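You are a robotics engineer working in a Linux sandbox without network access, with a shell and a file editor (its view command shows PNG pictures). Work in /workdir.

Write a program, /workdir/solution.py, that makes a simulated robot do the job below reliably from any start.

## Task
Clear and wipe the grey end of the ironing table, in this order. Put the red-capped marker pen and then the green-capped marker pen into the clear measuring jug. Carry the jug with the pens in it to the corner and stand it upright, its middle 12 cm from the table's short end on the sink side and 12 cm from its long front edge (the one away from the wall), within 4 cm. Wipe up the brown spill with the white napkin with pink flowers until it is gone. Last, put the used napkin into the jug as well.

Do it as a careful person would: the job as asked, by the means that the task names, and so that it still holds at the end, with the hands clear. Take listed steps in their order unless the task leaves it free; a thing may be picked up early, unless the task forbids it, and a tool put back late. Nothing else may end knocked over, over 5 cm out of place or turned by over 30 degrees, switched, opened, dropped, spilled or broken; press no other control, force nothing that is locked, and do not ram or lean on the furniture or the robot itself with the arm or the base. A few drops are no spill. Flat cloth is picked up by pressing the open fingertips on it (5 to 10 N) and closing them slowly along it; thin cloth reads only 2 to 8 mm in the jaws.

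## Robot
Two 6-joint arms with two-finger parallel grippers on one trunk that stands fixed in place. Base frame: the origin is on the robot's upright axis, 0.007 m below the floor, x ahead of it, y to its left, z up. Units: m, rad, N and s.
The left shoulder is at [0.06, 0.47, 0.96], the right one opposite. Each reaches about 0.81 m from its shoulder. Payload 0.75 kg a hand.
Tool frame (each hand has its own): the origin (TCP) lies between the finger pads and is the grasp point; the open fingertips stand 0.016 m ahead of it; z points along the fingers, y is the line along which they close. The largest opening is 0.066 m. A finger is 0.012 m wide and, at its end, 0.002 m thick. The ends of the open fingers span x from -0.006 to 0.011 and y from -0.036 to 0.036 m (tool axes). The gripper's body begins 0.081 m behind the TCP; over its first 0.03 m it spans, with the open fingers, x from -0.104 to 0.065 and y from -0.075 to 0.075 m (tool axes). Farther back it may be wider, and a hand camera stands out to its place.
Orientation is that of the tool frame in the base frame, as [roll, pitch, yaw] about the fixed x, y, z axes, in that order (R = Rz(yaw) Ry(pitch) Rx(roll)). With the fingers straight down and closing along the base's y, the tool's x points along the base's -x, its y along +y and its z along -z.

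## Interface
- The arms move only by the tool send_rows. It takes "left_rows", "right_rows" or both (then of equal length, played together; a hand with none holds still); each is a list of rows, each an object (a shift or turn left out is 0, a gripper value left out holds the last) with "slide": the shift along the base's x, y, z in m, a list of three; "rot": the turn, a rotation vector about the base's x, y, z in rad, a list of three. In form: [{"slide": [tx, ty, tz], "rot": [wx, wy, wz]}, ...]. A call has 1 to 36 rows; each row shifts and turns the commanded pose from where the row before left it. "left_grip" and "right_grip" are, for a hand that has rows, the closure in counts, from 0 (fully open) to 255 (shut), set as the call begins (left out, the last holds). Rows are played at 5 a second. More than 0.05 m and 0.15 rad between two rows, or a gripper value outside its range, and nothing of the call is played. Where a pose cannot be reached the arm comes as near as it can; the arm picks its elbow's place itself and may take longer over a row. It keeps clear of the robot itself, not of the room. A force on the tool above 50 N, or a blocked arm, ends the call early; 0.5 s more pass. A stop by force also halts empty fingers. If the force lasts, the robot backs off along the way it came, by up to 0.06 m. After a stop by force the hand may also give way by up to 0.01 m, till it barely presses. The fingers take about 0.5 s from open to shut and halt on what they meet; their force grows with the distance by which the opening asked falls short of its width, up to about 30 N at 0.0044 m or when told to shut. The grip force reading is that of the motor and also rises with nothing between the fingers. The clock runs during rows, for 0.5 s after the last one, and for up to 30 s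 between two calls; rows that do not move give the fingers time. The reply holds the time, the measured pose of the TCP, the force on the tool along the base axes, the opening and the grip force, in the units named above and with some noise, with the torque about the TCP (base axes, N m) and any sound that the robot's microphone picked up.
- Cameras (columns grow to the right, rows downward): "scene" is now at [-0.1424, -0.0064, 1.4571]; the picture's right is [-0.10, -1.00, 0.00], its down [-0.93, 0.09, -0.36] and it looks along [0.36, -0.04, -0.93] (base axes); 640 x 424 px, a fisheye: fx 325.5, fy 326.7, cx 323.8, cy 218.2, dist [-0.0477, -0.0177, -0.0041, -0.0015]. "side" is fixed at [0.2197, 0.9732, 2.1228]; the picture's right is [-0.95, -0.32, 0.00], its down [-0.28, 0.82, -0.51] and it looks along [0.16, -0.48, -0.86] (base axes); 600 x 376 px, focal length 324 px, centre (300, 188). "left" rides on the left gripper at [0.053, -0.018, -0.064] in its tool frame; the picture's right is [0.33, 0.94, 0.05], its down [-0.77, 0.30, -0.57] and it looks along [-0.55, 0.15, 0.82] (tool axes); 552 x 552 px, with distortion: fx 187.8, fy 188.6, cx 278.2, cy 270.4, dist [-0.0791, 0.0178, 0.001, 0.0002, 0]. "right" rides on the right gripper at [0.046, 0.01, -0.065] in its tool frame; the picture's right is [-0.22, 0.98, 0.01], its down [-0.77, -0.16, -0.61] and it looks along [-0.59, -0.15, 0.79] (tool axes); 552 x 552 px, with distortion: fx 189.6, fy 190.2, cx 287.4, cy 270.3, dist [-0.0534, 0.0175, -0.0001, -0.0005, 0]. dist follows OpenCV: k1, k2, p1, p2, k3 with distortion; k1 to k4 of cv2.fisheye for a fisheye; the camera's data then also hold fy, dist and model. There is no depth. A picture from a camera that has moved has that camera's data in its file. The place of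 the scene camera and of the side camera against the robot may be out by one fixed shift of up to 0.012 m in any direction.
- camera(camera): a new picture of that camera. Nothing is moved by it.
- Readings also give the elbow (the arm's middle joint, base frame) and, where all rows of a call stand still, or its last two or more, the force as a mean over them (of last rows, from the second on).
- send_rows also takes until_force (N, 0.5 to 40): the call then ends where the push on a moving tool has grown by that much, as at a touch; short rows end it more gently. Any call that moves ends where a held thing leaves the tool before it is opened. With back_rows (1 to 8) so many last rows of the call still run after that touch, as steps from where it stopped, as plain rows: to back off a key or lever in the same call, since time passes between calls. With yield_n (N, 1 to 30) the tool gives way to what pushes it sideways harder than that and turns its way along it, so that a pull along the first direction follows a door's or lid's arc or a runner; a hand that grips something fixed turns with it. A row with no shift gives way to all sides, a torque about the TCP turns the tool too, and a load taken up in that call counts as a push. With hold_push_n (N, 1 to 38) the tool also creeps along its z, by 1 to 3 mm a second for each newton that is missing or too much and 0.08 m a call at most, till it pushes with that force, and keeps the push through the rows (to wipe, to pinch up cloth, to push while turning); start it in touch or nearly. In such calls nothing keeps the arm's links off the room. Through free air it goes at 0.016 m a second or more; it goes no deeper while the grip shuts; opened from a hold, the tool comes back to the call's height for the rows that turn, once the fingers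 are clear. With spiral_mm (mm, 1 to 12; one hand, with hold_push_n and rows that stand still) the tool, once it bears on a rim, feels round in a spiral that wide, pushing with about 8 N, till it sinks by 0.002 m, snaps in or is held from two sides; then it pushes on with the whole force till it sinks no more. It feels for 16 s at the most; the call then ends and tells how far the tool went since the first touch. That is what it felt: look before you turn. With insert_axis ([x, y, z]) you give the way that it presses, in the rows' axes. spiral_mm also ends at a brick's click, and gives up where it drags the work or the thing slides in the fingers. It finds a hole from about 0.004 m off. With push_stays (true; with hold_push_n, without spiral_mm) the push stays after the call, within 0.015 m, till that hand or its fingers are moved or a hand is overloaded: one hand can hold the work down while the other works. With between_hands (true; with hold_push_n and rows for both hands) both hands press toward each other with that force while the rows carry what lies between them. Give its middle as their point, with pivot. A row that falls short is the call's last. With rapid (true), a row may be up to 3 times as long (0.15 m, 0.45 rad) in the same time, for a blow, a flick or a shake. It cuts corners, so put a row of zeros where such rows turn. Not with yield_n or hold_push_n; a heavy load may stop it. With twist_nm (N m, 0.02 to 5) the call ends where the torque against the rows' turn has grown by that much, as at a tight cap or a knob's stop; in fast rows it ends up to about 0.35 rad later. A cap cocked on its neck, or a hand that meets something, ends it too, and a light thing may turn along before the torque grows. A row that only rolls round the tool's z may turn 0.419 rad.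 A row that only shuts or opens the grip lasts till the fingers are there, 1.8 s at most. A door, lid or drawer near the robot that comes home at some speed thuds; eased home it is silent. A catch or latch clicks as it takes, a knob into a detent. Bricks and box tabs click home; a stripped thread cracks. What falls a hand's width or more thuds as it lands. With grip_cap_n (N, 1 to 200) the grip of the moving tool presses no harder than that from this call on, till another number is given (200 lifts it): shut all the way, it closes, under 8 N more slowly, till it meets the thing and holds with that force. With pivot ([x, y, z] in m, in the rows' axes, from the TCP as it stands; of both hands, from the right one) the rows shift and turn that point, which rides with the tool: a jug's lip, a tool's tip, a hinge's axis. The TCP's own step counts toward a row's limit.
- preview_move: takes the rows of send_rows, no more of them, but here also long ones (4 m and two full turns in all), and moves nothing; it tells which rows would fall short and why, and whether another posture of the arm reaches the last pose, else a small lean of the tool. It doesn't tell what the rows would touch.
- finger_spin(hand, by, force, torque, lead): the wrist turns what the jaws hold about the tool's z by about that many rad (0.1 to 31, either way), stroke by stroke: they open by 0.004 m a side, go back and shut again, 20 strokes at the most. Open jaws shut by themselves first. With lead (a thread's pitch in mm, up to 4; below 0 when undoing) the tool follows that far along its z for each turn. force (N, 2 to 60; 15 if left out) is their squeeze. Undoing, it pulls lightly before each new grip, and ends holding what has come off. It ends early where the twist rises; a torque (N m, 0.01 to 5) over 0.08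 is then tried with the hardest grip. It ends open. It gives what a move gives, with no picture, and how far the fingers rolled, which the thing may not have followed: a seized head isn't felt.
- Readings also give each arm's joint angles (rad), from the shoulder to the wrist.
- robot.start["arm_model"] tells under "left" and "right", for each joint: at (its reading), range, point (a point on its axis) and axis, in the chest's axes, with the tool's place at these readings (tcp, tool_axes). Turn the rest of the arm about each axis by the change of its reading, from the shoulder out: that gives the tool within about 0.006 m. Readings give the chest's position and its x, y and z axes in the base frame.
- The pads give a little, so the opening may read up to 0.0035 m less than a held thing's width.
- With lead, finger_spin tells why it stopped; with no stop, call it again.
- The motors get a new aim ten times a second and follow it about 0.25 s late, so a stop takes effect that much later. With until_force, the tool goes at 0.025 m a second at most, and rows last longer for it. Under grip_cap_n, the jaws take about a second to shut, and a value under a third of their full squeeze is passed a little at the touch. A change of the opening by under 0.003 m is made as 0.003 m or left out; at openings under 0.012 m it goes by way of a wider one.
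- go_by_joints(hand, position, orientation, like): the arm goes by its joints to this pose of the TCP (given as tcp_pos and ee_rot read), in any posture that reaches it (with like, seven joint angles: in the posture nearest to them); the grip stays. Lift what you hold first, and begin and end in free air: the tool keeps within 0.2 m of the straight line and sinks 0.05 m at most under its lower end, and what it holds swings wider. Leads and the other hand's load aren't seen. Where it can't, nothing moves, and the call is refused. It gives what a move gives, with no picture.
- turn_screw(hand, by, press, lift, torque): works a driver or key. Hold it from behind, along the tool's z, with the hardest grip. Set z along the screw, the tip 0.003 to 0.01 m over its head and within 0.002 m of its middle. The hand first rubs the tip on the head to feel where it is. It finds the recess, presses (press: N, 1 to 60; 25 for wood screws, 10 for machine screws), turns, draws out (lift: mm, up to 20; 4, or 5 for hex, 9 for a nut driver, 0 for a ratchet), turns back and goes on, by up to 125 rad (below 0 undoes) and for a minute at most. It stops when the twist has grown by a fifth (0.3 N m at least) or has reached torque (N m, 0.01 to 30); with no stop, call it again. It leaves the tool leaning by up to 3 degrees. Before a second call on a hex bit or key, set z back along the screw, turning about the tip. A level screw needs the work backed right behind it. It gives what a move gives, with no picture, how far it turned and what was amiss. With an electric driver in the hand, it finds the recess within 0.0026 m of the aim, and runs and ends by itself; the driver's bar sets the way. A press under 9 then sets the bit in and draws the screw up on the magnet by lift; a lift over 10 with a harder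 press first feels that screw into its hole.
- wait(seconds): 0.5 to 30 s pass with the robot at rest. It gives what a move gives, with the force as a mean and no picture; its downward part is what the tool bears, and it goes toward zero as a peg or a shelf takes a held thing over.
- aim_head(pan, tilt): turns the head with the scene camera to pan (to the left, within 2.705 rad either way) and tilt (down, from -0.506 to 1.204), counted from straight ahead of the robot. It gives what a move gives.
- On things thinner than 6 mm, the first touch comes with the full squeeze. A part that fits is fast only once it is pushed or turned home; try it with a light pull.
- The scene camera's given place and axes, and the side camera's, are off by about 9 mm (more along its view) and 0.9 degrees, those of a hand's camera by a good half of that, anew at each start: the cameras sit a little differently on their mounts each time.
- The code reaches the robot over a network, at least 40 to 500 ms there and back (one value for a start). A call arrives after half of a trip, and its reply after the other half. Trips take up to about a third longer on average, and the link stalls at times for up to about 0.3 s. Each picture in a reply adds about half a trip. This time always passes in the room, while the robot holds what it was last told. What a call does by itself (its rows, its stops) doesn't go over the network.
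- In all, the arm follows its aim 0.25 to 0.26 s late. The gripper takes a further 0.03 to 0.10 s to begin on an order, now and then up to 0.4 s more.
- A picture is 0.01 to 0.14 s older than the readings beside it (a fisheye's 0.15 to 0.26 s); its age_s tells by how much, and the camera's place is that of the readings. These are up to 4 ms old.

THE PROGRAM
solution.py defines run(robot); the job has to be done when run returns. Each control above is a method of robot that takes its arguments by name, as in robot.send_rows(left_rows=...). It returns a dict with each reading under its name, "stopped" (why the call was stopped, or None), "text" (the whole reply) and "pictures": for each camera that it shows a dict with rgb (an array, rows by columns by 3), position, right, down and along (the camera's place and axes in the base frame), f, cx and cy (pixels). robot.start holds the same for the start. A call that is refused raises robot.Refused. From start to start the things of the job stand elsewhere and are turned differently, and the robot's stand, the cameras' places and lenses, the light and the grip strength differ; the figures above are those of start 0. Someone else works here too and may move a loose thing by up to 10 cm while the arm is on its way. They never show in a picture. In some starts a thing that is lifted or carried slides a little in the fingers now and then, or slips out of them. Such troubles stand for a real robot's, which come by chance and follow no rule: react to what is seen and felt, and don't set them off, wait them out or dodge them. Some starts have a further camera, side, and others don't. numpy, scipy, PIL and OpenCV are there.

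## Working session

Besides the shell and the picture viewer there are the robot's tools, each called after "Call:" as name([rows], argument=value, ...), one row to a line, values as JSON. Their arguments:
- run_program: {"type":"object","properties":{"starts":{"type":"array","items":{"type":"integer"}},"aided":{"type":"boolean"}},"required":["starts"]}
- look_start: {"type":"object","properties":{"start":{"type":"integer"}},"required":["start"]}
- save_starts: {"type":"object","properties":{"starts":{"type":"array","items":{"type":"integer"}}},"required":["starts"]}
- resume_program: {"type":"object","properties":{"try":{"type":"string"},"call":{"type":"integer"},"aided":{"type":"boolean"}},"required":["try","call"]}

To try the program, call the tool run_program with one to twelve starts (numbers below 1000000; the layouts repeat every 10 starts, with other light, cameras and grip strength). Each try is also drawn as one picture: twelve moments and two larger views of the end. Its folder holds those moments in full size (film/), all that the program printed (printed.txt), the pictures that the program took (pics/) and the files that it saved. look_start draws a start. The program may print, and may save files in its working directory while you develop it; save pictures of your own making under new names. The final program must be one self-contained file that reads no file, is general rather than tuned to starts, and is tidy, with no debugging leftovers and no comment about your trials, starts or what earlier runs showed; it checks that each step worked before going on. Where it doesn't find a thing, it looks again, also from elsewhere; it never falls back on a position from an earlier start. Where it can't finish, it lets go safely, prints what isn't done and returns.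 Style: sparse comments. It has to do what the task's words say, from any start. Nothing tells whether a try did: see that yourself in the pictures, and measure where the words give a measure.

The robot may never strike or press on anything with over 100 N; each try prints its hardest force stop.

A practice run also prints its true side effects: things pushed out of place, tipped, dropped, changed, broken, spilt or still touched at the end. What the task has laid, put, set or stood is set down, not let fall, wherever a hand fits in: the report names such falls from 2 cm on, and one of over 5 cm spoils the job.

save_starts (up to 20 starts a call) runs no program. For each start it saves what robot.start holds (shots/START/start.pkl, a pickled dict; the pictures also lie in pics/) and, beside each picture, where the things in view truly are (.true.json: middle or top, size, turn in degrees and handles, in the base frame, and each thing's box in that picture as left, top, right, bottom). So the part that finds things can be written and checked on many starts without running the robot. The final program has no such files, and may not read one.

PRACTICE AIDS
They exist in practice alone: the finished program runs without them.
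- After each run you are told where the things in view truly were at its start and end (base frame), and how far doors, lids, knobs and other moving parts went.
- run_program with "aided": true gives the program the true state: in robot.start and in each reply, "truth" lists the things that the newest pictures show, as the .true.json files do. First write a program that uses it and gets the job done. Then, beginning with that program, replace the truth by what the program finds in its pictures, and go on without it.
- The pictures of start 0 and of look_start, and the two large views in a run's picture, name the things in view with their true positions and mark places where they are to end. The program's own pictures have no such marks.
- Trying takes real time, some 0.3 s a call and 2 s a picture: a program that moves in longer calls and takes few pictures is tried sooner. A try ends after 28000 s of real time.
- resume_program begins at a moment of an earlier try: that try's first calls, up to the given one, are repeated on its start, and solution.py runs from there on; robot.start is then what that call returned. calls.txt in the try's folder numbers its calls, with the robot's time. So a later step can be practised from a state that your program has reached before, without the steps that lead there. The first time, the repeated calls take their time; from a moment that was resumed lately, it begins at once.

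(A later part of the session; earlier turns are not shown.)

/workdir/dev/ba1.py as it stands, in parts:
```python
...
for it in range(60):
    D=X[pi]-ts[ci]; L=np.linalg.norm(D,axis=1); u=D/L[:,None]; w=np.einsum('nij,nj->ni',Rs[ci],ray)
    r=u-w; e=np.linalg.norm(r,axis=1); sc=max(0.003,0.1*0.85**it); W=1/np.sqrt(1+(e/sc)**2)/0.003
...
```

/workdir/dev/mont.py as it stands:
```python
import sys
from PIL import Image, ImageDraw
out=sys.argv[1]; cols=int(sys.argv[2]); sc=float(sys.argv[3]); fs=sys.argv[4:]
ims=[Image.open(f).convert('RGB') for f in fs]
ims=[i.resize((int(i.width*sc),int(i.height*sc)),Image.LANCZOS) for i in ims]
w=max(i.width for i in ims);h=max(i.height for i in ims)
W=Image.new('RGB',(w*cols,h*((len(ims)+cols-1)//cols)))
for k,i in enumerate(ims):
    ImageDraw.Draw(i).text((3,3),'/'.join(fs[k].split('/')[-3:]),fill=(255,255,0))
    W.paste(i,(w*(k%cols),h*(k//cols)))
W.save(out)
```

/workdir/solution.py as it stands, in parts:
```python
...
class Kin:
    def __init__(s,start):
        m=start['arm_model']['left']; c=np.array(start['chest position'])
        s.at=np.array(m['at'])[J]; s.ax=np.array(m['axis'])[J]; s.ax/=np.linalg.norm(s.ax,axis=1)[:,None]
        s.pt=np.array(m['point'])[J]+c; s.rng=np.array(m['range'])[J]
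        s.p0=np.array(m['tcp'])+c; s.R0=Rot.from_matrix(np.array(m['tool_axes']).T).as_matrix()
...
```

View /workdir/dev/m.png

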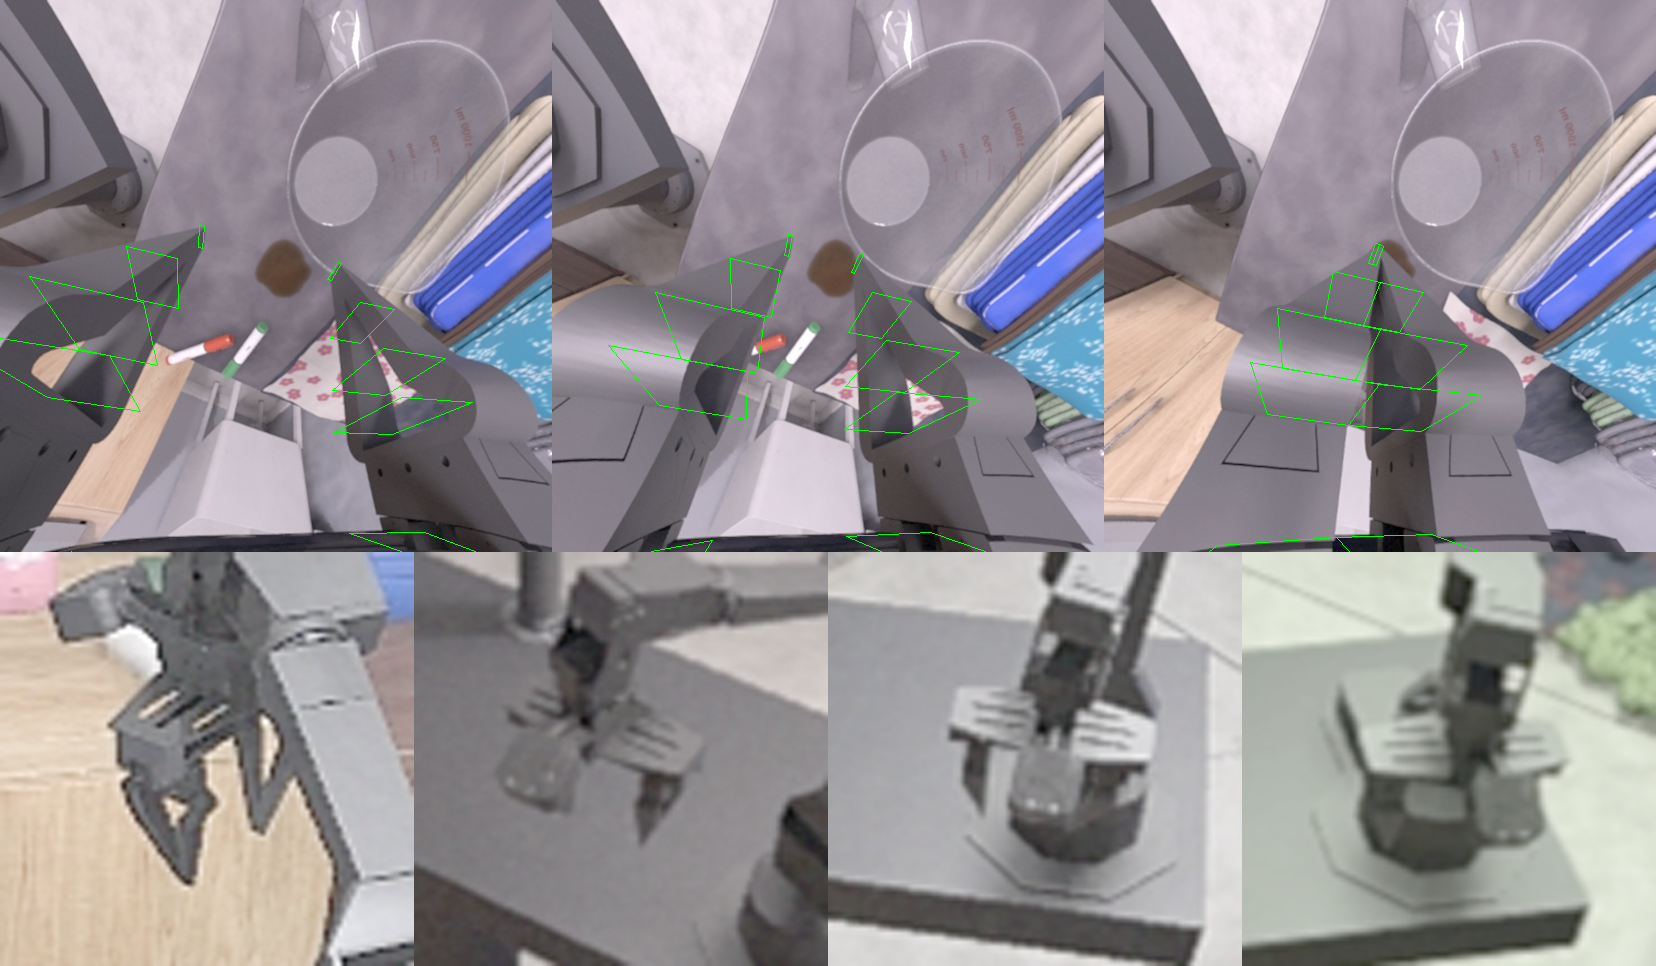

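```bash
cd /workdir; mkdir -p parts; cat > parts/10_base.py <<'E'
"""Pens into the jug, jug to the corner, spill wiped, napkin into the jug; all with the left arm."""
from dataclasses import dataclass, replace
from itertools import combinations, product

import cv2
import numpy as np
from numpy.linalg import norm
from scipy import ndimage
from scipy.optimize import minimize
from scipy.sparse import coo_matrix
from scipy.sparse.csgraph import connected_components
from scipy.spatial import cKDTree
from scipy.spatial.transform import Rotation

UP = np.array([0.0, 0.0, 1.0])
JOINTS = [0, 1, 3, 4, 5, 6]
OPEN = 0.066
TIP = 0.016
# Cross sections of a finger in the tool frame: z, x from, x to, thickness.
FINGER = [(TIP, -0.004, 0.010, 0.002), (-0.015, -0.008, 0.012, 0.016),
          (-0.036, -0.012, 0.016, 0.036), (-0.081, -0.020, 0.020, 0.036)]


class Trouble(Exception):
    """A step cannot be finished."""


# ---------------------------------------------------------------- geometry

def expm(w):
    return Rotation.from_rotvec(w).as_matrix()


def logm(R):
    return Rotation.from_matrix(R).as_rotvec()


def about(axis, angle):
    return expm(np.multiply.outer(angle, np.eye(3)["xyz".index(axis)]))


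def unit(v):
    return v / np.maximum(norm(v, axis=-1, keepdims=True), 1e-9)


def heading(angle):
    return np.stack([np.cos(angle), np.sin(angle), np.zeros_like(angle)], -1)


def bearing(v):
    return np.arctan2(v[..., 1], v[..., 0])


def wrap(angle):
    return (angle + np.pi) % (2 * np.pi) - np.pi


def at_height(p, z):
    return np.array([p[0], p[1], z])


def gap(a, b):
    return norm((np.asarray(a) - b)[..., :2], axis=-1)


def pointing(azimuth, tilt=0.0, roll=0.0, side=0.0):
    """Fingers down, swung out along the azimuth by tilt and to its left by side."""
    return about("z", azimuth) @ about("x", side) @ about("y", np.pi - tilt) @ about("z", roll)


def finger_sections(width, sign):
    return np.array([[(x, sign * (width / 2 + y), z) for x in (x0, x1) for y in (0, thick)]
                     for z, x0, x1, thick in FINGER])


class Chain:
    """Kinematics of the left arm and the errors of its joint zeros and camera mount."""

    def __init__(self, start):
        model = start["arm_model"]["left"]
        point = np.array(model["point"])
        self.shoulder = point[1] + start["chest position"]
        self.upper = norm(point[3] - point[1])
        self.fore = norm(point[5] - point[3])
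        self.hand = norm(model["tcp"] - point[5])
        upper = about("z", model["at"][0]) @ (point[3] - point[1])
        self.kink = np.arctan2(upper[0], upper[2]) - model["at"][1]
        self.low, self.high = np.array(model["range"])[JOINTS].T
        self.low[2:5] = self.kink + 0.2, -2.0, 0.25
        self.high[3] = 2.0
        self.errors = np.zeros(12)

    def forward(self, q):
        yaw, a, b = about("z", -q[0]), q[1] + self.kink, q[1] + q[2]
        wrist = yaw @ [self.upper * np.sin(a) + self.fore * np.sin(b), 0,
                       self.upper * np.cos(a) + self.fore * np.cos(b)]
        R = yaw @ about("y", b) @ about("z", -q[3]) @ about("y", q[4]) @ about("z", -q[5])
        return self.shoulder + wrist + self.hand * R[:, 2], R

    def inverse(self, p, R):
        wrist = p - self.hand * R[..., 2] - self.shoulder
        yaw, out, up = bearing(wrist), norm(wrist[..., :2], axis=-1), wrist[..., 2]
        cosine = (out**2 + up**2 - self.upper**2 - self.fore**2) / (2 * self.upper * self.fore)
        bend = np.arccos(np.clip(cosine, -1, 1))
        a = np.arctan2(out, up) - np.arctan2(self.fore * np.sin(bend), self.upper + self.fore * np.cos(bend))
        M = np.swapaxes(about("z", yaw) @ about("y", a + bend), -1, -2) @ R
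        return np.stack([-yaw, a - self.kink, bend + self.kink, -np.arctan2(M[..., 1, 2], M[..., 0, 2]),
                         np.arccos(np.clip(M[..., 2, 2], -1, 1)), -np.arctan2(M[..., 2, 1], -M[..., 2, 0])], -1)

    def slack(self, p, R):
        """The least angle that any joint has left at this pose; below zero it is out of reach."""
        q = self.inverse(p, R) - self.errors[:6]
        return np.minimum(q - self.low, self.high - q).min(-1) - 0.05

    def as_read(self, p, R):
        return self.forward(self.inverse(p, R) - self.errors[:6])

    def as_true(self, p, R, errors=None):
        errors = self.errors if errors is None else errors
        q = self.inverse(p, R)
        (p0, R0), (p1, R1) = self.forward(q), self.forward(q + errors[:6])
        return p + p1 - p0, R1 @ R0.T @ R

    def azimuth(self, p):
        return bearing(p - self.shoulder)

E
cat > parts/20_view.py <<'E'

# ---------------------------------------------------------------- pictures

class Grid:
    """A level raster: columns run along x, rows along y."""

    def __init__(self, centre, half, step):
        self.step = step
        self.origin = np.array([centre[0] - half, centre[1] - half, centre[2]])
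        cells = np.arange(int(2 * half / step) + 1)
        self.points = self.point(np.stack(np.meshgrid(cells, cells), -1))

    def point(self, cell):
        cell = np.asarray(cell, float)
        return self.origin + self.step * np.concatenate([cell, 0 * cell[..., :1]], -1)

    def cell(self, p):
        return (np.asarray(p) - self.origin)[..., :2] / self.step

    def disc(self, radius):
        n = 2 * max(1, round(radius / self.step)) + 1
        return cv2.getStructuringElement(cv2.MORPH_ELLIPSE, (n, n))


def lookup(image, uv):
    flat = uv.reshape(-1, uv.shape[-2], 2).astype(np.float32)
    found = cv2.remap(image, flat, None, cv2.INTER_LINEAR, borderMode=cv2.BORDER_CONSTANT)
    return found.reshape(uv.shape[:-1] + image.shape[2:])


class View:
    """A picture with its camera."""

    def __init__(self, picture):
        self.rgb = np.ascontiguousarray(picture["rgb"], np.uint8)
        self.place = np.array(picture["position"], float)
        self.axes = expm(logm(np.array([picture[k] for k in ("right", "down", "along")]).T))
        self.focal = np.array([picture["f"], picture.get("fy", picture["f"])])
        self.middle = np.array([picture["cx"], picture["cy"]])
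        self.dist = np.array(picture.get("dist", np.zeros(5)), float)
        self.fisheye = picture.get("model") == "fisheye"
        self.free = np.zeros(self.rgb.shape[:2], np.uint8)
        self.free[3:-3, 3:-3] = 255

    def pixels(self, points):
        local = (np.asarray(points) - self.place) @ self.axes
        xy = (local[..., :2] / np.maximum(local[..., 2:], 1e-4)).clip(-8, 8)
        r2, d = (xy**2).sum(-1, keepdims=True), self.dist
        if self.fisheye:
            r = np.sqrt(r2) + 1e-9
            angle = np.arctan(r)
            xy = xy * angle * np.polyval([*d[::-1], 1], angle**2) / r
        else:
            skew = d[[3, 2]]
            xy = xy * (np.polyval([d[4], d[1], d[0], 1], r2) + 2 * (xy @ skew)[..., None]) + r2 * skew
        return (xy * self.focal + self.middle).clip(-3000, 3000)

    def local_rays(self, uv):
        K = np.array([[self.focal[0], 0, self.middle[0]], [0, self.focal[1], self.middle[1]], [0, 0, 1]])
        uv = np.asarray(uv, float).reshape(-1, 1, 2)
        if self.fisheye:
            xy = cv2.fisheye.undistortPoints(uv, K, self.dist)
        else:
            xy = cv2.undistortPointsIter(uv, K, self.dist, None, None, (3, 30, 1e-6))
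        return unit(np.c_[xy[:, 0], np.ones(len(xy))])

    def sample(self, points, image=None):
        """The picture at these points of the room, and which of them it shows."""
        uv = self.pixels(points)
        return lookup(self.rgb if image is None else image, uv), lookup(self.free, uv) == 255


class HandView(View):
    """A picture of the hand camera, placed by the calibrated arm, with the fingers masked."""

    def __init__(self, picture, chain, read_pose, width):
        super().__init__(picture)
        self.chain, self.read_pose, self.width = chain, read_pose, width
        p, R = read_pose
        self.mount = R.T @ (self.place - p), R.T @ self.axes
        self.settle()

    def pose(self, errors):
        p, R = self.chain.as_true(*self.read_pose, errors)
        return p + R @ (self.mount[0] + errors[9:]), R @ expm(errors[6:9]) @ self.mount[1]

    def settle(self):
        self.place, self.axes = self.pose(self.chain.errors)
        self.tool = p, R = self.chain.as_true(*self.read_pose)
        hidden = np.zeros_like(self.free)
        for sign in (-1, 1):
            sections = finger_sections(self.width, sign)
            for a, b in zip(sections, sections[1:]):
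                uv = self.pixels(np.linspace(a, b, 5).reshape(-1, 3) @ R.T + p)
                cv2.fillConvexPoly(hidden, cv2.convexHull(uv.astype(np.int32)), 255)
        hidden[int(0.88 * len(hidden)):] = 255
        margin = 15 if self.chain.errors.any() else 41
        self.free[3:-3, 3:-3] = 255 - cv2.dilate(hidden, np.ones((margin, margin), np.uint8))[3:-3, 3:-3]


# ---------------------------------------------------------------- calibration

def feature_tracks(views, grid):
    """Marks seen in three views or more: for each sighting its view, its mark and its ray."""
    sift, found = cv2.SIFT_create(1500, contrastThreshold=0.012), []
    for view in views:
        rgb, seen = view.sample(grid.points)
        mask = cv2.erode(seen.astype(np.uint8), np.ones((9, 9), np.uint8))
        keys, codes = sift.detectAndCompute(cv2.cvtColor(rgb, cv2.COLOR_RGB2GRAY), mask)
        if len(keys) < 2:
            keys, codes = [cv2.KeyPoint(0, 0, 1)] * 2, np.zeros((2, 128), np.float32)
        found.append((grid.point(np.array([k.pt for k in keys]) - 0.25), codes,
                      np.radians([k.angle for k in keys]), np.array([k.size for k in keys])))
    first = np.cumsum([0] + [len(f[0]) for f in found])
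    links = []
    for i, j in combinations(range(len(views)), 2):
        pairs = cv2.BFMatcher().knnMatch(found[i][1], found[j][1], 2)
        a, b = np.array([(m.queryIdx, m.trainIdx) for m, n in pairs if m.distance < 0.7 * n.distance],
                        int).reshape(-1, 2).T
        good = ((abs(wrap(found[i][2][a] - found[j][2][b])) < 0.4) & (found[i][3][a] < 22)
                & (gap(found[i][0][a], found[j][0][b]) < 0.22))
        links.append(np.c_[a + first[i], b + first[j]][good])
    links = np.vstack(links)
    _, mark = connected_components(coo_matrix((np.ones(len(links)), links.T), (first[-1],) * 2), directed=False)
    owner = np.repeat(np.arange(len(views)), np.diff(first))
    sightings = coo_matrix((np.ones(len(mark)), (mark, owner))).toarray()
    keep = ((sightings.max(1) == 1) & (sightings.sum(1) >= 3))[mark]
    rays = np.vstack([v.local_rays(v.pixels(f[0])) for v, f in zip(views, found)])
    return owner[keep], np.unique(mark[keep], return_inverse=True)[1], rays[keep]


def calibrate(chain, views, centre):
    """Bundle adjustment of the chain's errors. Returns the marks that it placed in the room."""
    owner, mark, rays = feature_tracks(views, Grid(centre, 0.55, 0.0015))
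    if len(mark) < 300:
        return np.zeros((0, 3))
    spread = np.repeat([0.008, 0.06, 0.006, 0.005], 3)
    noise = 0.002

    def per_mark(values):
        total = np.zeros((mark.max() + 1,) + values.shape[1:])
        np.add.at(total, mark, values)
        return total

    def sight_lines(errors):
        places, axes = map(np.array, zip(*(v.pose(errors) for v in views)))
        return places[owner], np.einsum("nij,nj->ni", axes[owner], rays)

    def misses(errors):
        start, along = sight_lines(errors)
        return unit(points[mark] - start) - along

    errors = chain.errors.copy()
    start, along = sight_lines(errors)
    hits = start + along * (centre[2] - start[:, 2:]) / np.minimum(along[:, 2:], -0.1)
    points = per_mark(hits) / np.bincount(mark)[:, None]
    for tolerance in np.r_[np.geomspace(0.08, noise, 25), [noise] * 8]:
        miss = misses(errors)
        weight = (1 / (1 + (norm(miss, axis=1) / tolerance)**2) / tolerance**2)[:, None, None]
        reach = points[mark] - sight_lines(errors)[0]
        u = unit(reach)
        by_point = (np.eye(3) - u[:, :, None] * u[:, None]) / norm(reach, axis=1)[:, None, None]
        by_error = np.stack([(misses(errors + d) - miss) / 1e-5 for d in 1e-5 * np.eye(12)], -1)
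        doubt = np.linalg.inv(per_mark(weight * by_point @ by_point) + 25 * np.eye(3))
        cross = per_mark(weight * by_point @ by_error)
        pull = per_mark(weight * by_point @ miss[..., None])
        passed = np.swapaxes(cross, 1, 2) @ doubt
        weighted = np.swapaxes(weight * by_error, 1, 2)
        normal = (weighted @ by_error).sum(0) - (passed @ cross).sum(0) + np.diag(spread**-2)
        slope = ((weighted @ miss[..., None]).sum(0) - (passed @ pull).sum(0))[:, 0] + errors / spread**2
        step = -np.linalg.solve(normal, slope)
        errors = errors + step
        points = points - (doubt @ (pull + cross @ step[:, None]))[..., 0].clip(-0.05, 0.05)
    fits = norm(misses(errors), axis=1) < 2.5 * noise
    if fits.mean() < 0.5:
        return np.zeros((0, 3))
    chain.errors = errors
    for view in views:
        view.settle()
    return points[(per_mark(1.0 * ~fits) == 0) & (doubt[:, 2, 2] < 0.005**2)]


def table_height(marks, centre):
    heights = marks[gap(marks, centre) < 0.3, 2]
    if len(heights) < 30:
        return None
    support = (abs(heights[:, None] - heights) < 0.003).sum(1)
    level = heights[support > 0.4 * support.max()].min()
    return float(np.percentile(heights[abs(heights - level - 0.002) < 0.007], 35))

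E
cat > parts/40_arm.py <<'E'

# ---------------------------------------------------------------- the arm

STILL = {"slide": [0.0, 0.0, 0.0], "rot": [0.0, 0.0, 0.0]}


class Arm:
    """Moves the left hand to true poses."""

    def __init__(self, robot):
        self.robot = robot
        self.chain = Chain(robot.start)
        self.note(robot.start)
        self.aim = self.read_pose

    def note(self, reply):
        self.read_pose = (np.array(reply["left_tcp_pos"], float),
                          Rotation.from_euler("xyz", reply["left_ee_rot"]).as_matrix())
        self.width = float(reply["left_gripper_width"])
        self.force = np.array(reply["left_force"], float)
        self.stopped = bool(reply["stopped"]) or "out of reach" in reply["text"]

    @property
    def pose(self):
        return self.chain.as_true(*self.read_pose)

    def play(self, poses, rest=0, **options):
        """Sends the aim through these true poses; False if it was cut short."""
        aims = [self.chain.as_read(*pose) for pose in poses]
        aims += [aims[-1] if aims else self.aim] * rest
        for k in range(0, len(aims), 36):
            part = aims[k:k + 36]
            rows = [{"slide": (p - p0).tolist(), "rot": logm(R @ R0.T).tolist()}
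                    for (p0, R0), (p, R) in zip([self.aim] + part, part)]
            self.note(self.robot.send_rows(left_rows=rows, **options))
            self.aim = self.read_pose if self.stopped else part[-1]
            if self.stopped:
                return False
        return True

    def path(self, start, end, step, turn):
        """A straight line with the wrist turning by its joints; by the joints alone where the line is out of reach."""
        q0, q1 = self.chain.inverse(*start), self.chain.inverse(*end)
        count = 1
        while True:
            shares = np.linspace(0, 1, count + 1)
            places, turns = map(np.array, zip(*(self.chain.forward(q0 + s * (q1 - q0)) for s in shares)))
            line = np.linspace(places[0], places[-1], count + 1)
            slack = self.chain.slack(line, turns)
            if slack.min() >= min(0, slack[0], slack[-1]) - 0.02:
                places = line
            over = max(norm(np.diff(places, axis=0), axis=1).max() / step,
                       norm(logm(turns[1:] @ np.swapaxes(turns[:-1], 1, 2)), axis=1).max() / turn)
            if over <= 1:
                return list(zip(places, turns))[1:]
            count = max(count + 1, int(count * over))

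    def move(self, *poses, step=0.03, turn=0.13, rest=0, **options):
        stops = [self.chain.as_true(*self.aim), *poses]
        return self.play([pose for a, b in zip(stops, stops[1:]) for pose in self.path(a, b, step, turn)],
                         rest, **options)

    def grip(self, width, rest=1, **options):
        return self.play([], rest, left_grip=int(np.clip(round(255 * (1 - width / OPEN)), 0, 255)), **options)

    def look(self):
        picture = self.robot.camera(camera="left")["pictures"]["left"]
        return HandView(picture, self.chain, self.read_pose, self.width)

    def look_from(self, p, R):
        self.move((p, R), rest=1)
        return self.look()

E
cat > dev/harness.py <<'E'


import pickle as _pk, time as _time, traceback as _tb
np.set_printoptions(precision=4, suppress=True, linewidth=200)
_LOG = []
_F = open('dbg.txt', 'w')
def dbg(*a):
    print(f'[{len(_LOG)-1}]', *[round(float(x), 4) if isinstance(x, (float, np.floating)) else x for x in a], file=_F, flush=True)
class _Rob:
    def __init__(s, r):
        s._r = r; s.start = r.start; s.Refused = r.Refused; _LOG.append(('start', {}, r.start))
    def __getattr__(s, n):
        if n.startswith('_'): raise AttributeError(n)
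        def f(**k):
            t = _time.time(); o = getattr(s._r, n)(**k); _LOG.append((n, k, o))
            if n == 'camera': dbg('   cam', k['camera'], o.get('taken'))
            elif 'left_tcp_pos' in o:
                extra = [l for l in o['text'].split('\n') if not l.startswith(('time', 'left_', 'right', 'chest', 'head pan', 'left joints allow'))]
                dbg('  ', n, len(k.get('left_rows', [])), np.sum([r['slide'] for r in k.get('left_rows', [])], 0).round(3), {a: b for a, b in k.items() if a != 'left_rows'} or '', 't', o['time'], o['left_tcp_pos'], 'F', o['left_force'], 'w', o['left_gripper_width'], o['left_grasp_force'], f'rt{_time.time()-t:.0f}', o['stopped'] or '', extra or '')
            return o
        return f
_run = run
def run(robot):
    try:
        _run(_Rob(robot))
    except BaseException:
        dbg(_tb.format_exc()); raise
    finally:
        _pk.dump(_LOG, open('log.pkl', 'wb'))
E
cat > dev/explore2.py <<'E'

SURVEY = [(-0.55, 0.40, 0.02, -0.1, 0.0, 0.0), (-0.35, 0.54, 0.0, 0.15, 1.3, 0.2), (0.05, 0.46, 0.0, 0.0, 1.5, -0.35),
          (0.35, 0.40, 0.04, 0.55, 0.3, 0.0), (0.65, 0.46, 0.0, 0.0, -0.6, -0.2), (0.3, 0.55, 0.0, 0.2, -1.6, 0.35),
          (0.0, 0.42, 0.0, -0.1, -1.0, 0.1), (-0.15, 0.50, 0.02, 0.5, -0.2, 0.0)]
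def run(robot):
    arm = Arm(robot); ch = arm.chain
    robot.aim_head(pan=0.8, tilt=0.6)
    o = robot.camera(camera='scene')
    T = {t['name']: t for t in robot.start['truth'] + o['truth']}
    nap = np.array(T['flowered napkin']['centre']); a0 = ch.azimuth(nap) + 0.1
    views = [arm.look_from(at_height(ch.shoulder + r * heading(a0 + da), 1.1 + dz), pointing(a0 + da, tilt, roll, side)) for da, r, dz, tilt, roll, side in SURVEY]
    centre = at_height(ch.shoulder + 0.6 * heading(a0), 0.78)
    t = _time.time(); marks = calibrate(ch, views, centre); z = table_height(marks, centre)
    dbg(len(marks), np.degrees(ch.errors[:9]).round(2), ch.errors[9:] * 1e3, z, T['grey table corner']['top'][2], _time.time() - t)
    j = T['measuring jug']; c = np.array(j['centre']) - 0.013 * heading(np.radians(j['yaw'])); top = at_height(c, j['foot_top_z'][1]); az = ch.azimuth(c)
    for off, tilt, roll, side in (([0.03, 0, 0.09], 0, 0, 0), ([-0.04, -0.08, 0.07], 0.3, 0.4, 0.3), ([-0.04, 0.08, 0.07], 0.3, -0.4, -0.3)):
        p, R = top + about('z', az) @ off, pointing(az, tilt, roll, side)
        while ch.slack(p, R) < 0: p = p - 0.01 * heading(az)
        arm.look_from(p, R)
E
cat parts/{10,20,40}*.py dev/explore2.py dev/harness.py > solution.py; python3 -c "import ast;ast.parse(open('solution.py').read())"; df -h /workdir | tail -1
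```

```text
/dev/vda        252G  1.6G   80G   2% /
```

Call:
run_program(starts=[0], aided=true)

```text
start 0: the program ran to its end; ended at 34 s after 24 calls; force stops 0; side effects: jug was dragged, not carried; picture: runs/004_start0/film.png
truly, at the start (base frame, m): marker pen middle [0.552, 0.609, 0.763], turned 153.0 degrees; measuring jug middle [0.417, 0.865, 0.821], turned -51.0 degrees; marker pen middle [0.605, 0.69, 0.763], turned 152.0 degrees; grey table corner top [0.457, 0.706, 0.755], turned -51.0 degrees; flowered napkin middle [0.754, 0.829, 0.755], its own corners [[0.557, 0.841, 0.755], [0.727, 0.646, 0.756], [0.932, 0.814, 0.755], [0.762, 1.009, 0.755]], 100% lying open; lint roller middle [0.61, -0.519, 0.857], turned -31.0 degrees; grimy old sponge middle [0.634, -0.671, 0.847]; small brass cash box key middle [0.414, -0.825, 0.861], turned -51.0 degrees; cash box lock middle [0.43, -0.84, 0.86], turned to -0.0 degrees (shut 0.0, open 90.0)
truly, at the end (base frame, m): marker pen middle [0.552, 0.609, 0.763], turned 153.0 degrees; measuring jug middle [0.385, 0.921, 0.821], turned -50.0 degrees; marker pen middle [0.605, 0.69, 0.763], turned 152.0 degrees; grey table corner top [0.457, 0.706, 0.755], turned -51.0 degrees; flowered napkin middle [0.754, 0.829, 0.755], its own corners [[0.557, 0.841, 0.755], [0.727, 0.646, 0.756], [0.932, 0.814, 0.755], [0.762, 1.009, 0.755]], 100% lying open; lint roller middle [0.61, -0.519, 0.857], turned -31.0 degrees; left brass key middle [0.309, 1.133, 0.756], turned to -60.0 degrees (shut -60.0, open 60.0); bunch of keys middle [0.293, 1.152, 0.758], turned -34.0 degrees; right brass key middle [0.335, 1.15, 0.756], turned to -60.0 degrees (shut -60.0, open 60.0); folded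 blue jersey middle [0.584, 1.078, 0.837]; grimy old sponge middle [0.634, -0.671, 0.847]; folded brown cloth middle [0.617, 1.07, 0.859], its own corners [[0.45, 1.074, 0.86], [0.456, 1.071, 0.861], [0.459, 1.073, 0.863], [0.461, 1.08, 0.864]], 27% lying open; folded teal batik headscarf middle [0.624, 1.065, 0.866], its own corners [[0.471, 1.072, 0.866], [0.475, 1.068, 0.868], [0.478, 1.07, 0.87], [0.481, 1.076, 0.87]], 27% lying open; folded white shirt middle [0.587, 1.085, 0.799]; small brass cash box key middle [0.414, -0.825, 0.861], turned -51.0 degrees; folded beige trousers middle [0.59, 1.072, 0.768]
truly, parts that move: cash box lock turns from 0 (shut) to 90 (open) degrees: -0 at the start, -0 to -0 on the way, -0 at the end; left brass key turns from -60 (shut) to 60 (open) degrees: -60 at the start, -60 to -60 on the way, -60 at the end; right brass key turns from -60 (shut) to 60 (open) degrees: -60 at the start, -60 to -60 on the way, -60 at the end
```

```bash
cd /workdir; cat runs/004_start0/dbg.txt | cut -c1-220 | tail -12
```

```text
[14]    cam left 
[15]    send_rows 9 [ 0.002 -0.192  0.001]  t 21.3 [0.4157, 0.703, 1.0871] F [17.6, 11.1, 7.1] w 0.0659 0.1 rt3  
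[16]    cam left 
[17]    send_rows 10 [ 0.103 -0.022  0.02 ]  t 24.0 [0.5172, 0.6808, 1.1046] F [17.6, 8.8, 8.9] w 0.0659 0.1 rt3  
[18]    cam left 
[18] 36 [ 0.    1.22  1.99  1.58 -9.4   1.38  0.46  0.03 -0.05] [ -7.8385  12.0735 -20.4782] 0.7505 0.755 1.7113
[19]    send_rows 11 [-0.116  0.195 -0.119]  t 28.7 [0.3985, 0.8696, 0.9969] F [-18.0, -22.0, -9.3] w 0.0659 0.1 rt6  
[20]    cam left 
[21]    send_rows 7 [ 0.019 -0.084 -0.023]  t 30.9 [0.4167, 0.7889, 0.9619] F [16.0, 12.0, 0.9] w 0.0659 0.2 rt3  
[22]    cam left 
[23]    send_rows 10 [-0.106  0.087 -0.004]  t 33.7 [0.3126, 0.8748, 0.9715] F [3.4, 6.1, 4.6] w 0.0659 0.1 rt4  
[24]    cam left 
```

```bash
cd /workdir; python3 dev/mont.py dev/m.png 4 0.7 $(ls runs/004_start0/pics/*_left.png | tail -11) $(ls runs/004_start0/film/* | tail -1)
```

```text
(no output)
```

View /workdir/dev/m.png

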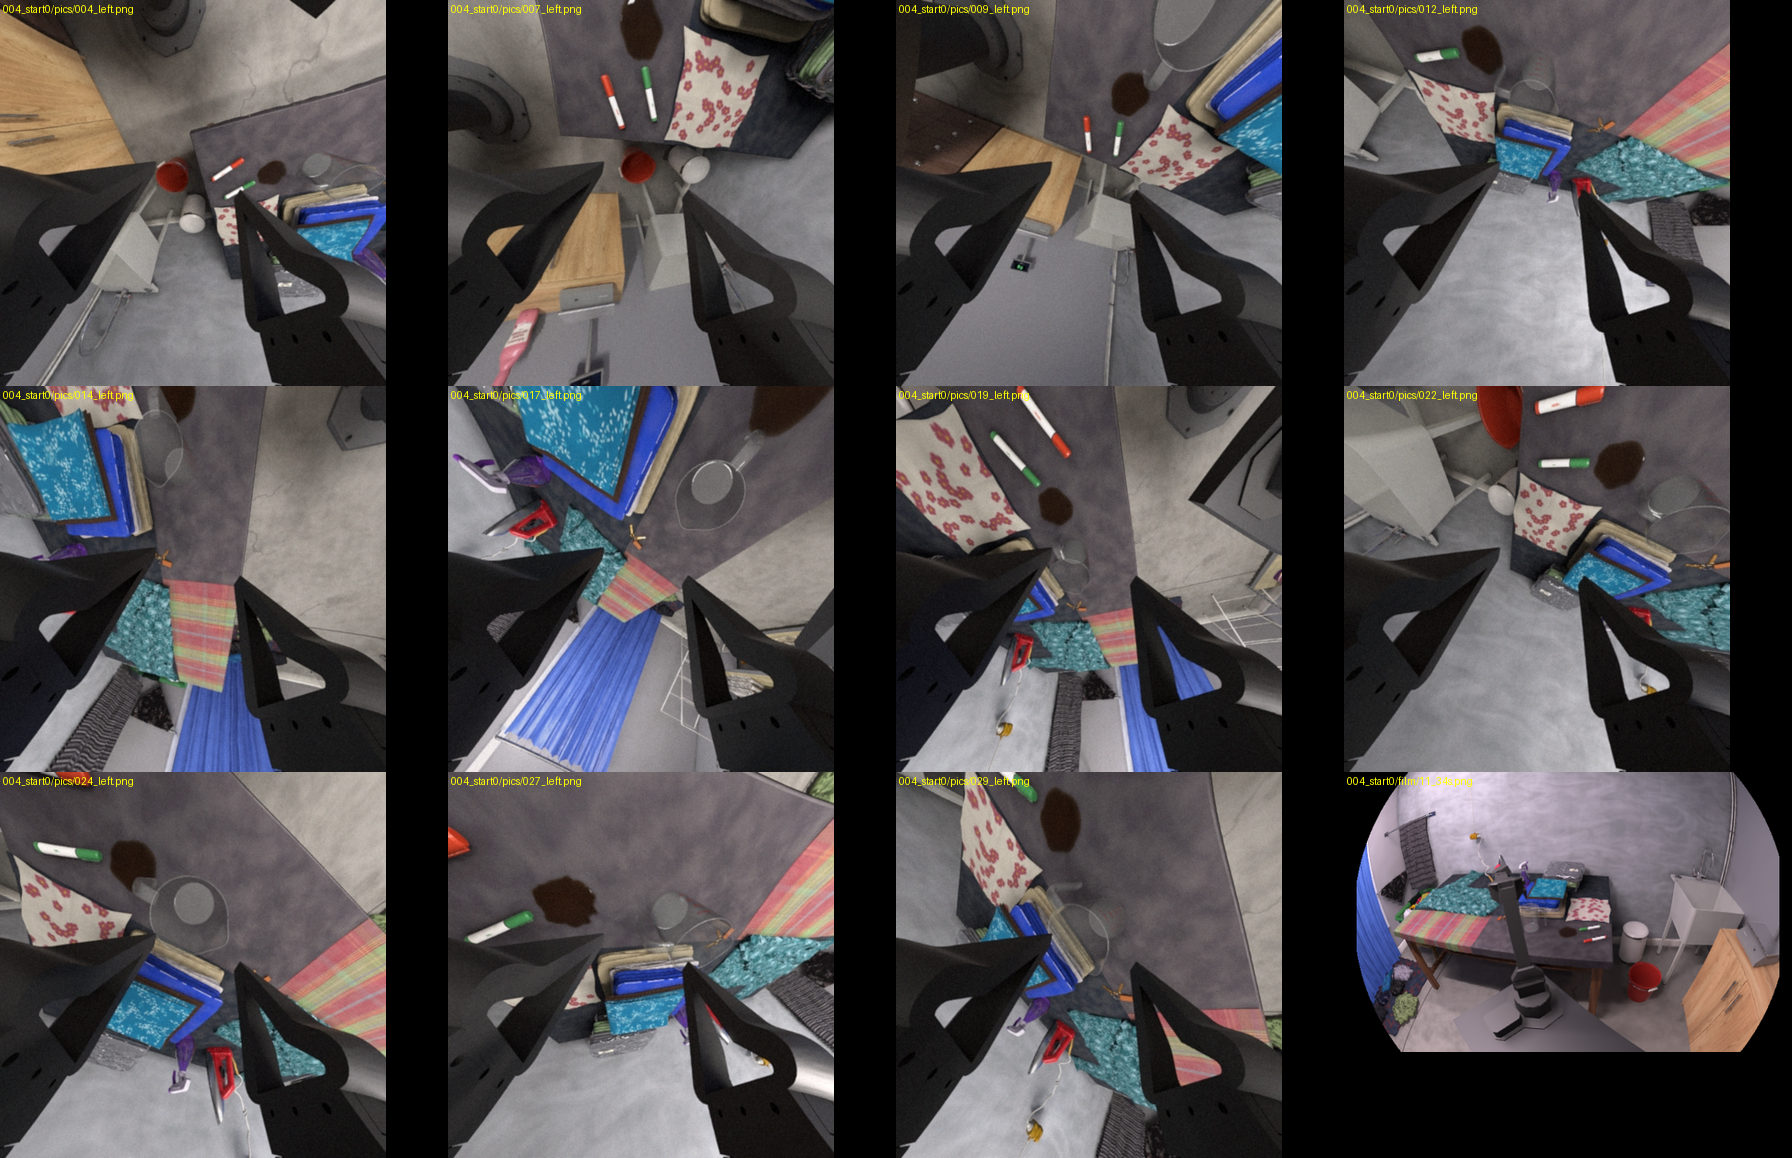

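```bash
cd /workdir; cat > dev/lib.py <<'E'
import glob,pickle,json,sys,time,os
for _f in sorted(glob.glob('/workdir/parts/*.py')): exec(compile(open(_f).read(),_f,'exec'))
np.set_printoptions(precision=3,suppress=True,linewidth=200)
def dbg(*a): print(*a)
def load(d,errors=None):
    log=pickle.load(open(d+'/log.pkl','rb')); ch=Chain(log[0][-1]); V=[]; S=[]
    if errors is not None: ch.errors=errors
    for i,e in enumerate(log):
        o=e[-1]
        if 'left_tcp_pos' in o: rp=(np.array(o['left_tcp_pos']),Rotation.from_euler('xyz',o['left_ee_rot']).as_matrix()); w=o['left_gripper_width']
        if i and 'left' in o['pictures']: V.append(HandView(o['pictures']['left'],ch,rp,w)); V[-1].i=i; V[-1].truth=o.get('truth')
        if i and 'scene' in o['pictures']: S.append(View(o['pictures']['scene'])); S[-1].i=i
    return log,ch,V,S
def truth(st):
    T={}
    for f in glob.glob(f'/workdir/shots/{st%10}/pics/*.true.json'):
        for t in json.load(open(f))['things']:
            t.pop('box',None)
            if t not in T.setdefault(t['name'],[]): T[t['name']].append(t)
    return T
def stno(d): return int(d.rstrip('/').split('start')[-1].split('_')[0])
def save(ims,cols,f='dev/m.png',sc=1):
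    ims=[np.dstack([i]*3) if i.ndim==2 else i for i in ims]; ims=[cv2.resize(i.clip(0,255).astype(np.uint8),None,fx=sc,fy=sc,interpolation=cv2.INTER_AREA) for i in ims]
    h=max(i.shape[0] for i in ims); w=max(i.shape[1] for i in ims); W=np.zeros((h*((len(ims)+cols-1)//cols),w*cols,3),np.uint8)
    for k,i in enumerate(ims): W[h*(k//cols):h*(k//cols)+i.shape[0],w*(k%cols):w*(k%cols)+i.shape[1]]=i
    cv2.imwrite(f,W[...,::-1])
def showerr(e): return f'{np.degrees(e[:9]).round(2)} {(e[9:]*1e3).round(1)}'
E
cat > dev/t1.py <<'E'
from lib import *
log,ch,V,S=load('runs/004_start0'); c=np.array([.55,.8,.78])
o,m,r=feature_tracks(V[:8],Grid(c,.55,.0015)); print(np.bincount(o),np.bincount(np.bincount(m)))
print(np.array([v.place for v in V]))
for n in (8,11):
    log,ch,V,S=load('runs/004_start0'); M=calibrate(ch,V[:n],c); print(len(M),showerr(ch.errors),table_height(M,c))
for st in (0,3,6):
    log,ch,V,S=load(f'runs/003_start{st}'); M=calibrate(ch,V[:30],c); print(len(M),showerr(ch.errors),table_height(M,c))
    log,ch,V,S=load(f'runs/003_start{st}'); M=calibrate(ch,V[18:30],c); print(len(M),showerr(ch.errors),table_height(M,c))
E
python3 dev/t1.py
```

```text
[ 32 141 120 121  38  23 144 140] [  0   0   0 115  48  42   2]
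[[0.413 0.462 1.188]
 [0.534 0.614 1.158]
 [0.378 0.788 1.125]
 [0.255 0.727 1.158]
 [0.233 0.861 1.169]
 [0.471 0.852 1.137]
 [0.445 0.649 1.145]
 [0.464 0.625 1.139]
 [0.383 0.823 1.066]
 [0.386 0.729 1.012]
 [0.289 0.823 1.034]]
39 [ 0.    1.25  1.32  1.49 -8.81  1.48  0.36  0.01 -0.05] [ -7.4  12.2 -21.7] 0.7538611025574595
89 [-0.   -0.62 -0.32  2.55 -4.36  1.2   0.28 -0.17 -0.03] [ 1.1  4.5 -5.3] 0.7645715347002835
560 [ 0.   -0.61 -0.59  2.65 -4.08  1.26  0.12 -0.18 -0.01] [ 0.7  3.  -6. ] 0.7675174544643166
185 [-0.   -0.29 -0.87  2.56 -3.97  1.45  0.03 -0.11 -0.  ] [-0.   1.7 -6.4] 0.7656881942475209
780 [ 0.    0.14 -0.62 -3.5  -0.97 -1.5  -0.37  0.22 -0.11] [ 6.5  4.6 -5.3] 0.8293500599494671
330 [ 0.    0.32 -0.58 -3.47 -1.04 -1.35 -0.32  0.26 -0.03] [ 6.   4.9 -5.1] 0.8263024404466681
749 [ 0.    0.3   0.02  1.94  0.74 -3.69 -0.12 -0.12  0.03] [ 5.1  1.  -7.4] 0.7379597104776809
288 [ 0.    0.47 -0.12  1.95  0.86 -3.63 -0.12 -0.1   0.03] [ 5.3  1.3 -8.1] 0.7378909511093056
```

```bash
cd /workdir; cat > dev/design.py <<'E'
from lib import *
log,ch,V,S=load('runs/004_start0'); v0=V[0]; g=np.random.default_rng(0); zt=0.80
sh=at_height(ch.shoulder,zt)
def pol(r,a,z=0): return sh+r*heading(a)+z*UP
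an=0.65
P=np.vstack([pol(.73,an)+g.uniform(-.12,.12,(30,3))*[1,1,0],pol(.8,an+.36,.115)+g.uniform(-.1,.1,(30,3))*[1,1,0],pol(.52,an-.05)+g.uniform(-.12,.12,(8,3))*[1,1,0]])
KEY=np.array([pol(.3,an-.5),pol(.55,an-.35),pol(.55,an-.15),pol(.5,an+.45),pol(.5,an+.45,.15),pol(.35,an+.3),pol(.5,an+.1),pol(.73,an)])
P=np.vstack([P,KEY]); n=len(P)
C=[]
while len(C)<700:
    da,r,dz,tilt,roll,side=np.round([g.uniform(-.5,.8),g.uniform(.3,.66),g.choice([0,0,0.05]),g.uniform(-.4,.7),g.choice([-2.4,-1.6,-.8,0,.8,1.6,2.4]),g.uniform(-.5,.5)],2)
    p,R=pol(r,an+da,.27+dz),pointing(an+da,tilt,roll,side)
    if min(ch.slack(p+d*UP,R) for d in(-.08,.05))<0.07 or -R[2,2]<np.cos(.65): continue
    v0.read_pose=(p,R); v0.place,v0.axes=v0.pose(np.zeros(12)); D=P-v0.place
    vis=v0.sample(P[None])[1][0]&(-unit(D)[:,2]>.62)&(norm(D,axis=1)<.55)
    if vis[:60].sum()<25: continue
    def f(e):
        t,A=v0.pose(e); return unit(P-t)@A
    f0=f(np.zeros(12)); Je=np.stack([(f(d)-f0)/1e-5 for d in 1e-5*np.eye(12)],-1); u=unit(D)
    Jp=v0.axes.T@((np.eye(3)-u[:,:,None]*u[:,None])/norm(D,axis=1)[:,None,None]); w=(vis/0.003)[:,None,None]; Je=Je*w;Jp=Jp*w; T=lambda a:np.swapaxes(a,1,2)
    C.append(((da,r,dz,tilt,roll,side),(T(Je)@Je).sum(0),T(Jp)@Je,T(Jp)@Jp,vis[-len(KEY):],ch.inverse(p,R)))
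spread=np.repeat([0.008,0.06,0.006,0.005],3); lever=np.array([0,.3,.2,.2,.2,.05,.2,.2,.2,1,1,1])
def cost(sel,show=False):
    A,B,D,K=[sum(C[i][k]*1. for i in sel) for k in(1,2,3,4)]
    cov=np.linalg.inv(A-(np.swapaxes(B,1,2)@np.linalg.inv(D+np.eye(3))@B).sum(0)+np.diag(spread**-2))
    if show: print(showerr(np.sqrt(np.diag(cov))),K)
    return np.sqrt((np.diag(cov)*lever**2).sum())*1e3+0.15*(np.maximum(0,np.array([3,4,4,4,4,3,4,4])-K)**2).sum()
sel=list(range(8))
for it in range(4):
    for k in range(len(sel)): sel[k]=min(range(len(C)),key=lambda i:cost(sel[:k]+[i]+sel[k+1:])+9*(i in sel[:k]+sel[k+1:]))
print(cost(sel,True))
for i in sorted(sel,key=lambda i:C[i][5][5]): print(tuple(map(float,C[i][0])),C[i][5],C[i][4]*1)
E
python3 dev/design.py
```

```text
[0.46 0.16 0.12 0.02 0.06 0.34 0.05 0.05 0.34] [0.4 0.4 0.3] [3. 5. 5. 4. 5. 3. 4. 7.]
1.725348512517009
(0.2, 0.56, 0.0, 0.35, 2.4, 0.4) [-0.702  0.523  0.87  -0.429  1.442 -2.335] [1 1 1 0 1 0 1 0]
(-0.35, 0.47, 0.0, 0.42, 1.6, 0.47) [-0.091  0.129  1.499 -0.552  1.204 -1.372] [0 1 1 0 0 1 1 1]
(-0.04, 0.6, 0.0, 0.57, 0.8, -0.28) [-0.704  0.503  0.943  0.315  1.148 -0.86 ] [0 1 0 0 0 0 0 1]
(0.42, 0.52, 0.05, 0.46, 0.0, -0.39) [-1.226  0.285  1.103  0.43   1.34  -0.075] [0 0 0 1 1 0 1 1]
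(-0.24, 0.52, 0.0, 0.23, -0.8, -0.4) [-0.568  0.449  0.973  0.423  1.541  0.714] [1 1 0 0 0 1 0 1]
(0.36, 0.49, 0.0, 0.1, -1.6, -0.49) [-1.206  0.441  0.998  0.503  1.68   1.49 ] [1 1 1 1 1 0 1 1]
(0.5, 0.5, 0.0, 0.44, -2.4, -0.47) [-1.345  0.218  1.382  0.546  1.2    2.199] [0 0 1 1 1 1 0 1]
(0.31, 0.6, 0.0, 0.61, -2.4, 0.12) [-0.92   0.464  1.003 -0.139  1.069  2.431] [0 0 1 1 1 0 0 1]
```

```bash
cd /workdir; python3 - <<'E'
s=open('parts/20_view.py').read()
a=s.index('def feature_tracks'); b=s.index('    if len(mark) < 300:')
s=s[:a]+'''@dataclass
class Features:
    ground: np.ndarray
    rays: np.ndarray
    codes: np.ndarray
    angles: np.ndarray


def features(view, grid):
    """SIFT features of the picture as it would look from straight above."""
    rgb, seen = view.sample(grid.points)
    grey = cv2.cvtColor(rgb, cv2.COLOR_RGB2GRAY)
    sift = cv2.SIFT_create(1500, contrastThreshold=0.012)
    keys = [k for k in sift.detect(grey, cv2.erode(seen.astype(np.uint8), grid.disc(0.008))) if k.size < 22]
    keys, codes = sift.compute(grey, keys + [cv2.KeyPoint(0, 0, 2)] * max(0, 2 - len(keys)))
    ground = grid.point(np.array([k.pt for k in keys]) - 0.25)
    return Features(ground, view.local_rays(view.pixels(ground)), unit(np.sqrt(codes)),
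                    np.radians([k.angle for k in keys]))


def feature_tracks(views, found, tolerance):
    """Marks seen in three views or more: for each sighting its view, its mark and its ray."""
    first = np.cumsum([0] + [len(f.rays) for f in found])
    links = []
    for i, j in combinations(range(len(views)), 2):
        a, b, base = found[i], found[j], views[j].place - views[i].place
        off_plane = unit(np.cross(a.rays @ views[i].axes.T, base)) @ views[j].axes @ b.rays.T
        possible = ((abs(off_plane) < tolerance) & (np.cos(a.angles[:, None] - b.angles) > 0.92)
                    & (cdist(a.ground, b.ground) < 0.7 * (norm(base) + tolerance)))
        likeness = np.where(possible, a.codes @ b.codes.T, 0)
        each, best = np.arange(len(likeness)), likeness.argmax(1)
        second, top = np.partition(likeness, -2, axis=1)[:, -2:].T
        good = (1 - top < 0.5 * (1 - np.maximum(second, 0.88))) & (likeness.argmax(0)[best] == each)
        links.append(np.c_[each + first[i], best + first[j]][good])
    links = np.vstack(links)
    _, mark = connected_components(coo_matrix((np.ones(len(links)), links.T), (first[-1],) * 2), directed=False)
    owner = np.repeat(np.arange(len(views)), np.diff(first))
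    sightings = coo_matrix((np.ones(len(mark)), (mark, owner))).toarray()
    keep = (sightings[mark, owner] == 1) & ((sightings == 1).sum(1) >= 3)[mark]
    return owner[keep], np.unique(mark[keep], return_inverse=True)[1], np.vstack([f.rays for f in found])[keep]


def calibrate(chain, views, centre):
    """Finds the chain's errors from overlapping views. Returns the marks that it placed in the room."""
    grid = Grid(centre, 0.55, 0.0015)
    found = [features(view, grid) for view in views]
    for tolerance in (0.25, 0.03, 0.01):
        marks = bundle_adjust(chain, views, centre, *feature_tracks(views, found, tolerance))
    return marks


def bundle_adjust(chain, views, centre, owner, mark, rays):
'''+s[b:]
s=s.replace('if len(mark) < 300:','if len(mark) < 90:').replace('(doubt[:, 2, 2] < 0.005**2)','(doubt[:, 2, 2] < 0.007**2)')
open('parts/20_view.py','w').write(s)
s=open('parts/10_base.py').read()
s=s.replace('from scipy.spatial.transform','from scipy.spatial.distance import cdist\nfrom scipy.spatial.transform')
open('parts/10_base.py','w').write(s)
E
cat > dev/explore2.py <<'E'

HIGH = [(-0.4, 0.42, 0.1, -0.3, 0.3), (-0.05, 0.56, 0.3, 0.0, 0.1), (0.15, 0.40, 0.2, 0.0, 0.0), (0.55, 0.48, 0.2, 0.0, -0.35)]
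LOW = [(0.42, 0.52, 0.45, 0.0, -0.4), (0.36, 0.49, 0.1, -1.6, -0.5), (0.5, 0.5, 0.45, -2.4, -0.45), (0.3, 0.6, 0.6, -2.4, 0.1),
       (-0.24, 0.52, 0.25, -0.8, -0.4), (-0.05, 0.6, 0.55, 0.8, -0.3), (0.2, 0.56, 0.35, 2.4, 0.4), (-0.35, 0.47, 0.4, 1.6, 0.45)]
def run(robot):
    arm = Arm(robot); ch = arm.chain
    robot.aim_head(pan=0.8, tilt=0.6)
    o = robot.camera(camera='scene')
    T = {t['name']: t for t in robot.start['truth'] + o['truth']}
    nap = np.array(T['flowered napkin']['centre']); a0 = ch.azimuth(nap)
    views=[]; z=0.83
    for L in (HIGH, LOW):
        views += [arm.look_from(at_height(ch.shoulder + r * heading(a0 + da), z + 0.27), pointing(a0 + da, tilt, roll, side)) for da, r, tilt, roll, side in L]
        centre = at_height(ch.shoulder + 0.62 * heading(a0), 0.78 if L is HIGH else z)
        t = _time.time(); marks = calibrate(ch, views, centre); z = table_height(marks, centre) or 0.83
        dbg('CAL', len(marks), np.degrees(ch.errors[:9]).round(2), (ch.errors[9:] * 1e3).round(1), z, T['grey table corner']['top'][2], _time.time() - t)
    j = T['measuring jug']; c = np.array(j['centre']) - 0.013 * heading(np.radians(j['yaw'])); top = at_height(c, z+j['size'][2]); az = ch.azimuth(c)
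    for off, tilt, roll, side in (([0.03, 0, 0.09], 0, 0, 0), ([-0.04, -0.08, 0.07], 0.3, 0.4, 0.3), ([-0.04, 0.08, 0.07], 0.3, -0.4, -0.3)):
        p, R = top + about('z', az) @ off, pointing(az, tilt, roll, side)
        while ch.slack(p, R) < 0: p = p - 0.01 * heading(az)
        arm.look_from(p, R)
E
cat parts/{10,20,40}*.py dev/explore2.py dev/harness.py > solution.py
cat > dev/t1.py <<'E'
from lib import *
c=np.array([.55,.8,.78])
for n in (8,11):
    log,ch,V,S=load('runs/004_start0'); t=time.time(); M=calibrate(ch,V[:n],c); print(len(M),showerr(ch.errors),table_height(M,c),time.time()-t)
E
python3 dev/t1.py
```

```text
77 [ 0.    1.1   1.53  1.29 -9.48  1.55  0.32  0.07 -0.05] [ -7.7  12.  -22.3] 0.7511357905808713 4.504177808761597
111 [-0.   -0.72 -0.24  2.54 -4.41  1.22  0.26 -0.11 -0.02] [ 0.8  4.2 -5.2] 0.7647917647366728 6.963006019592285
```

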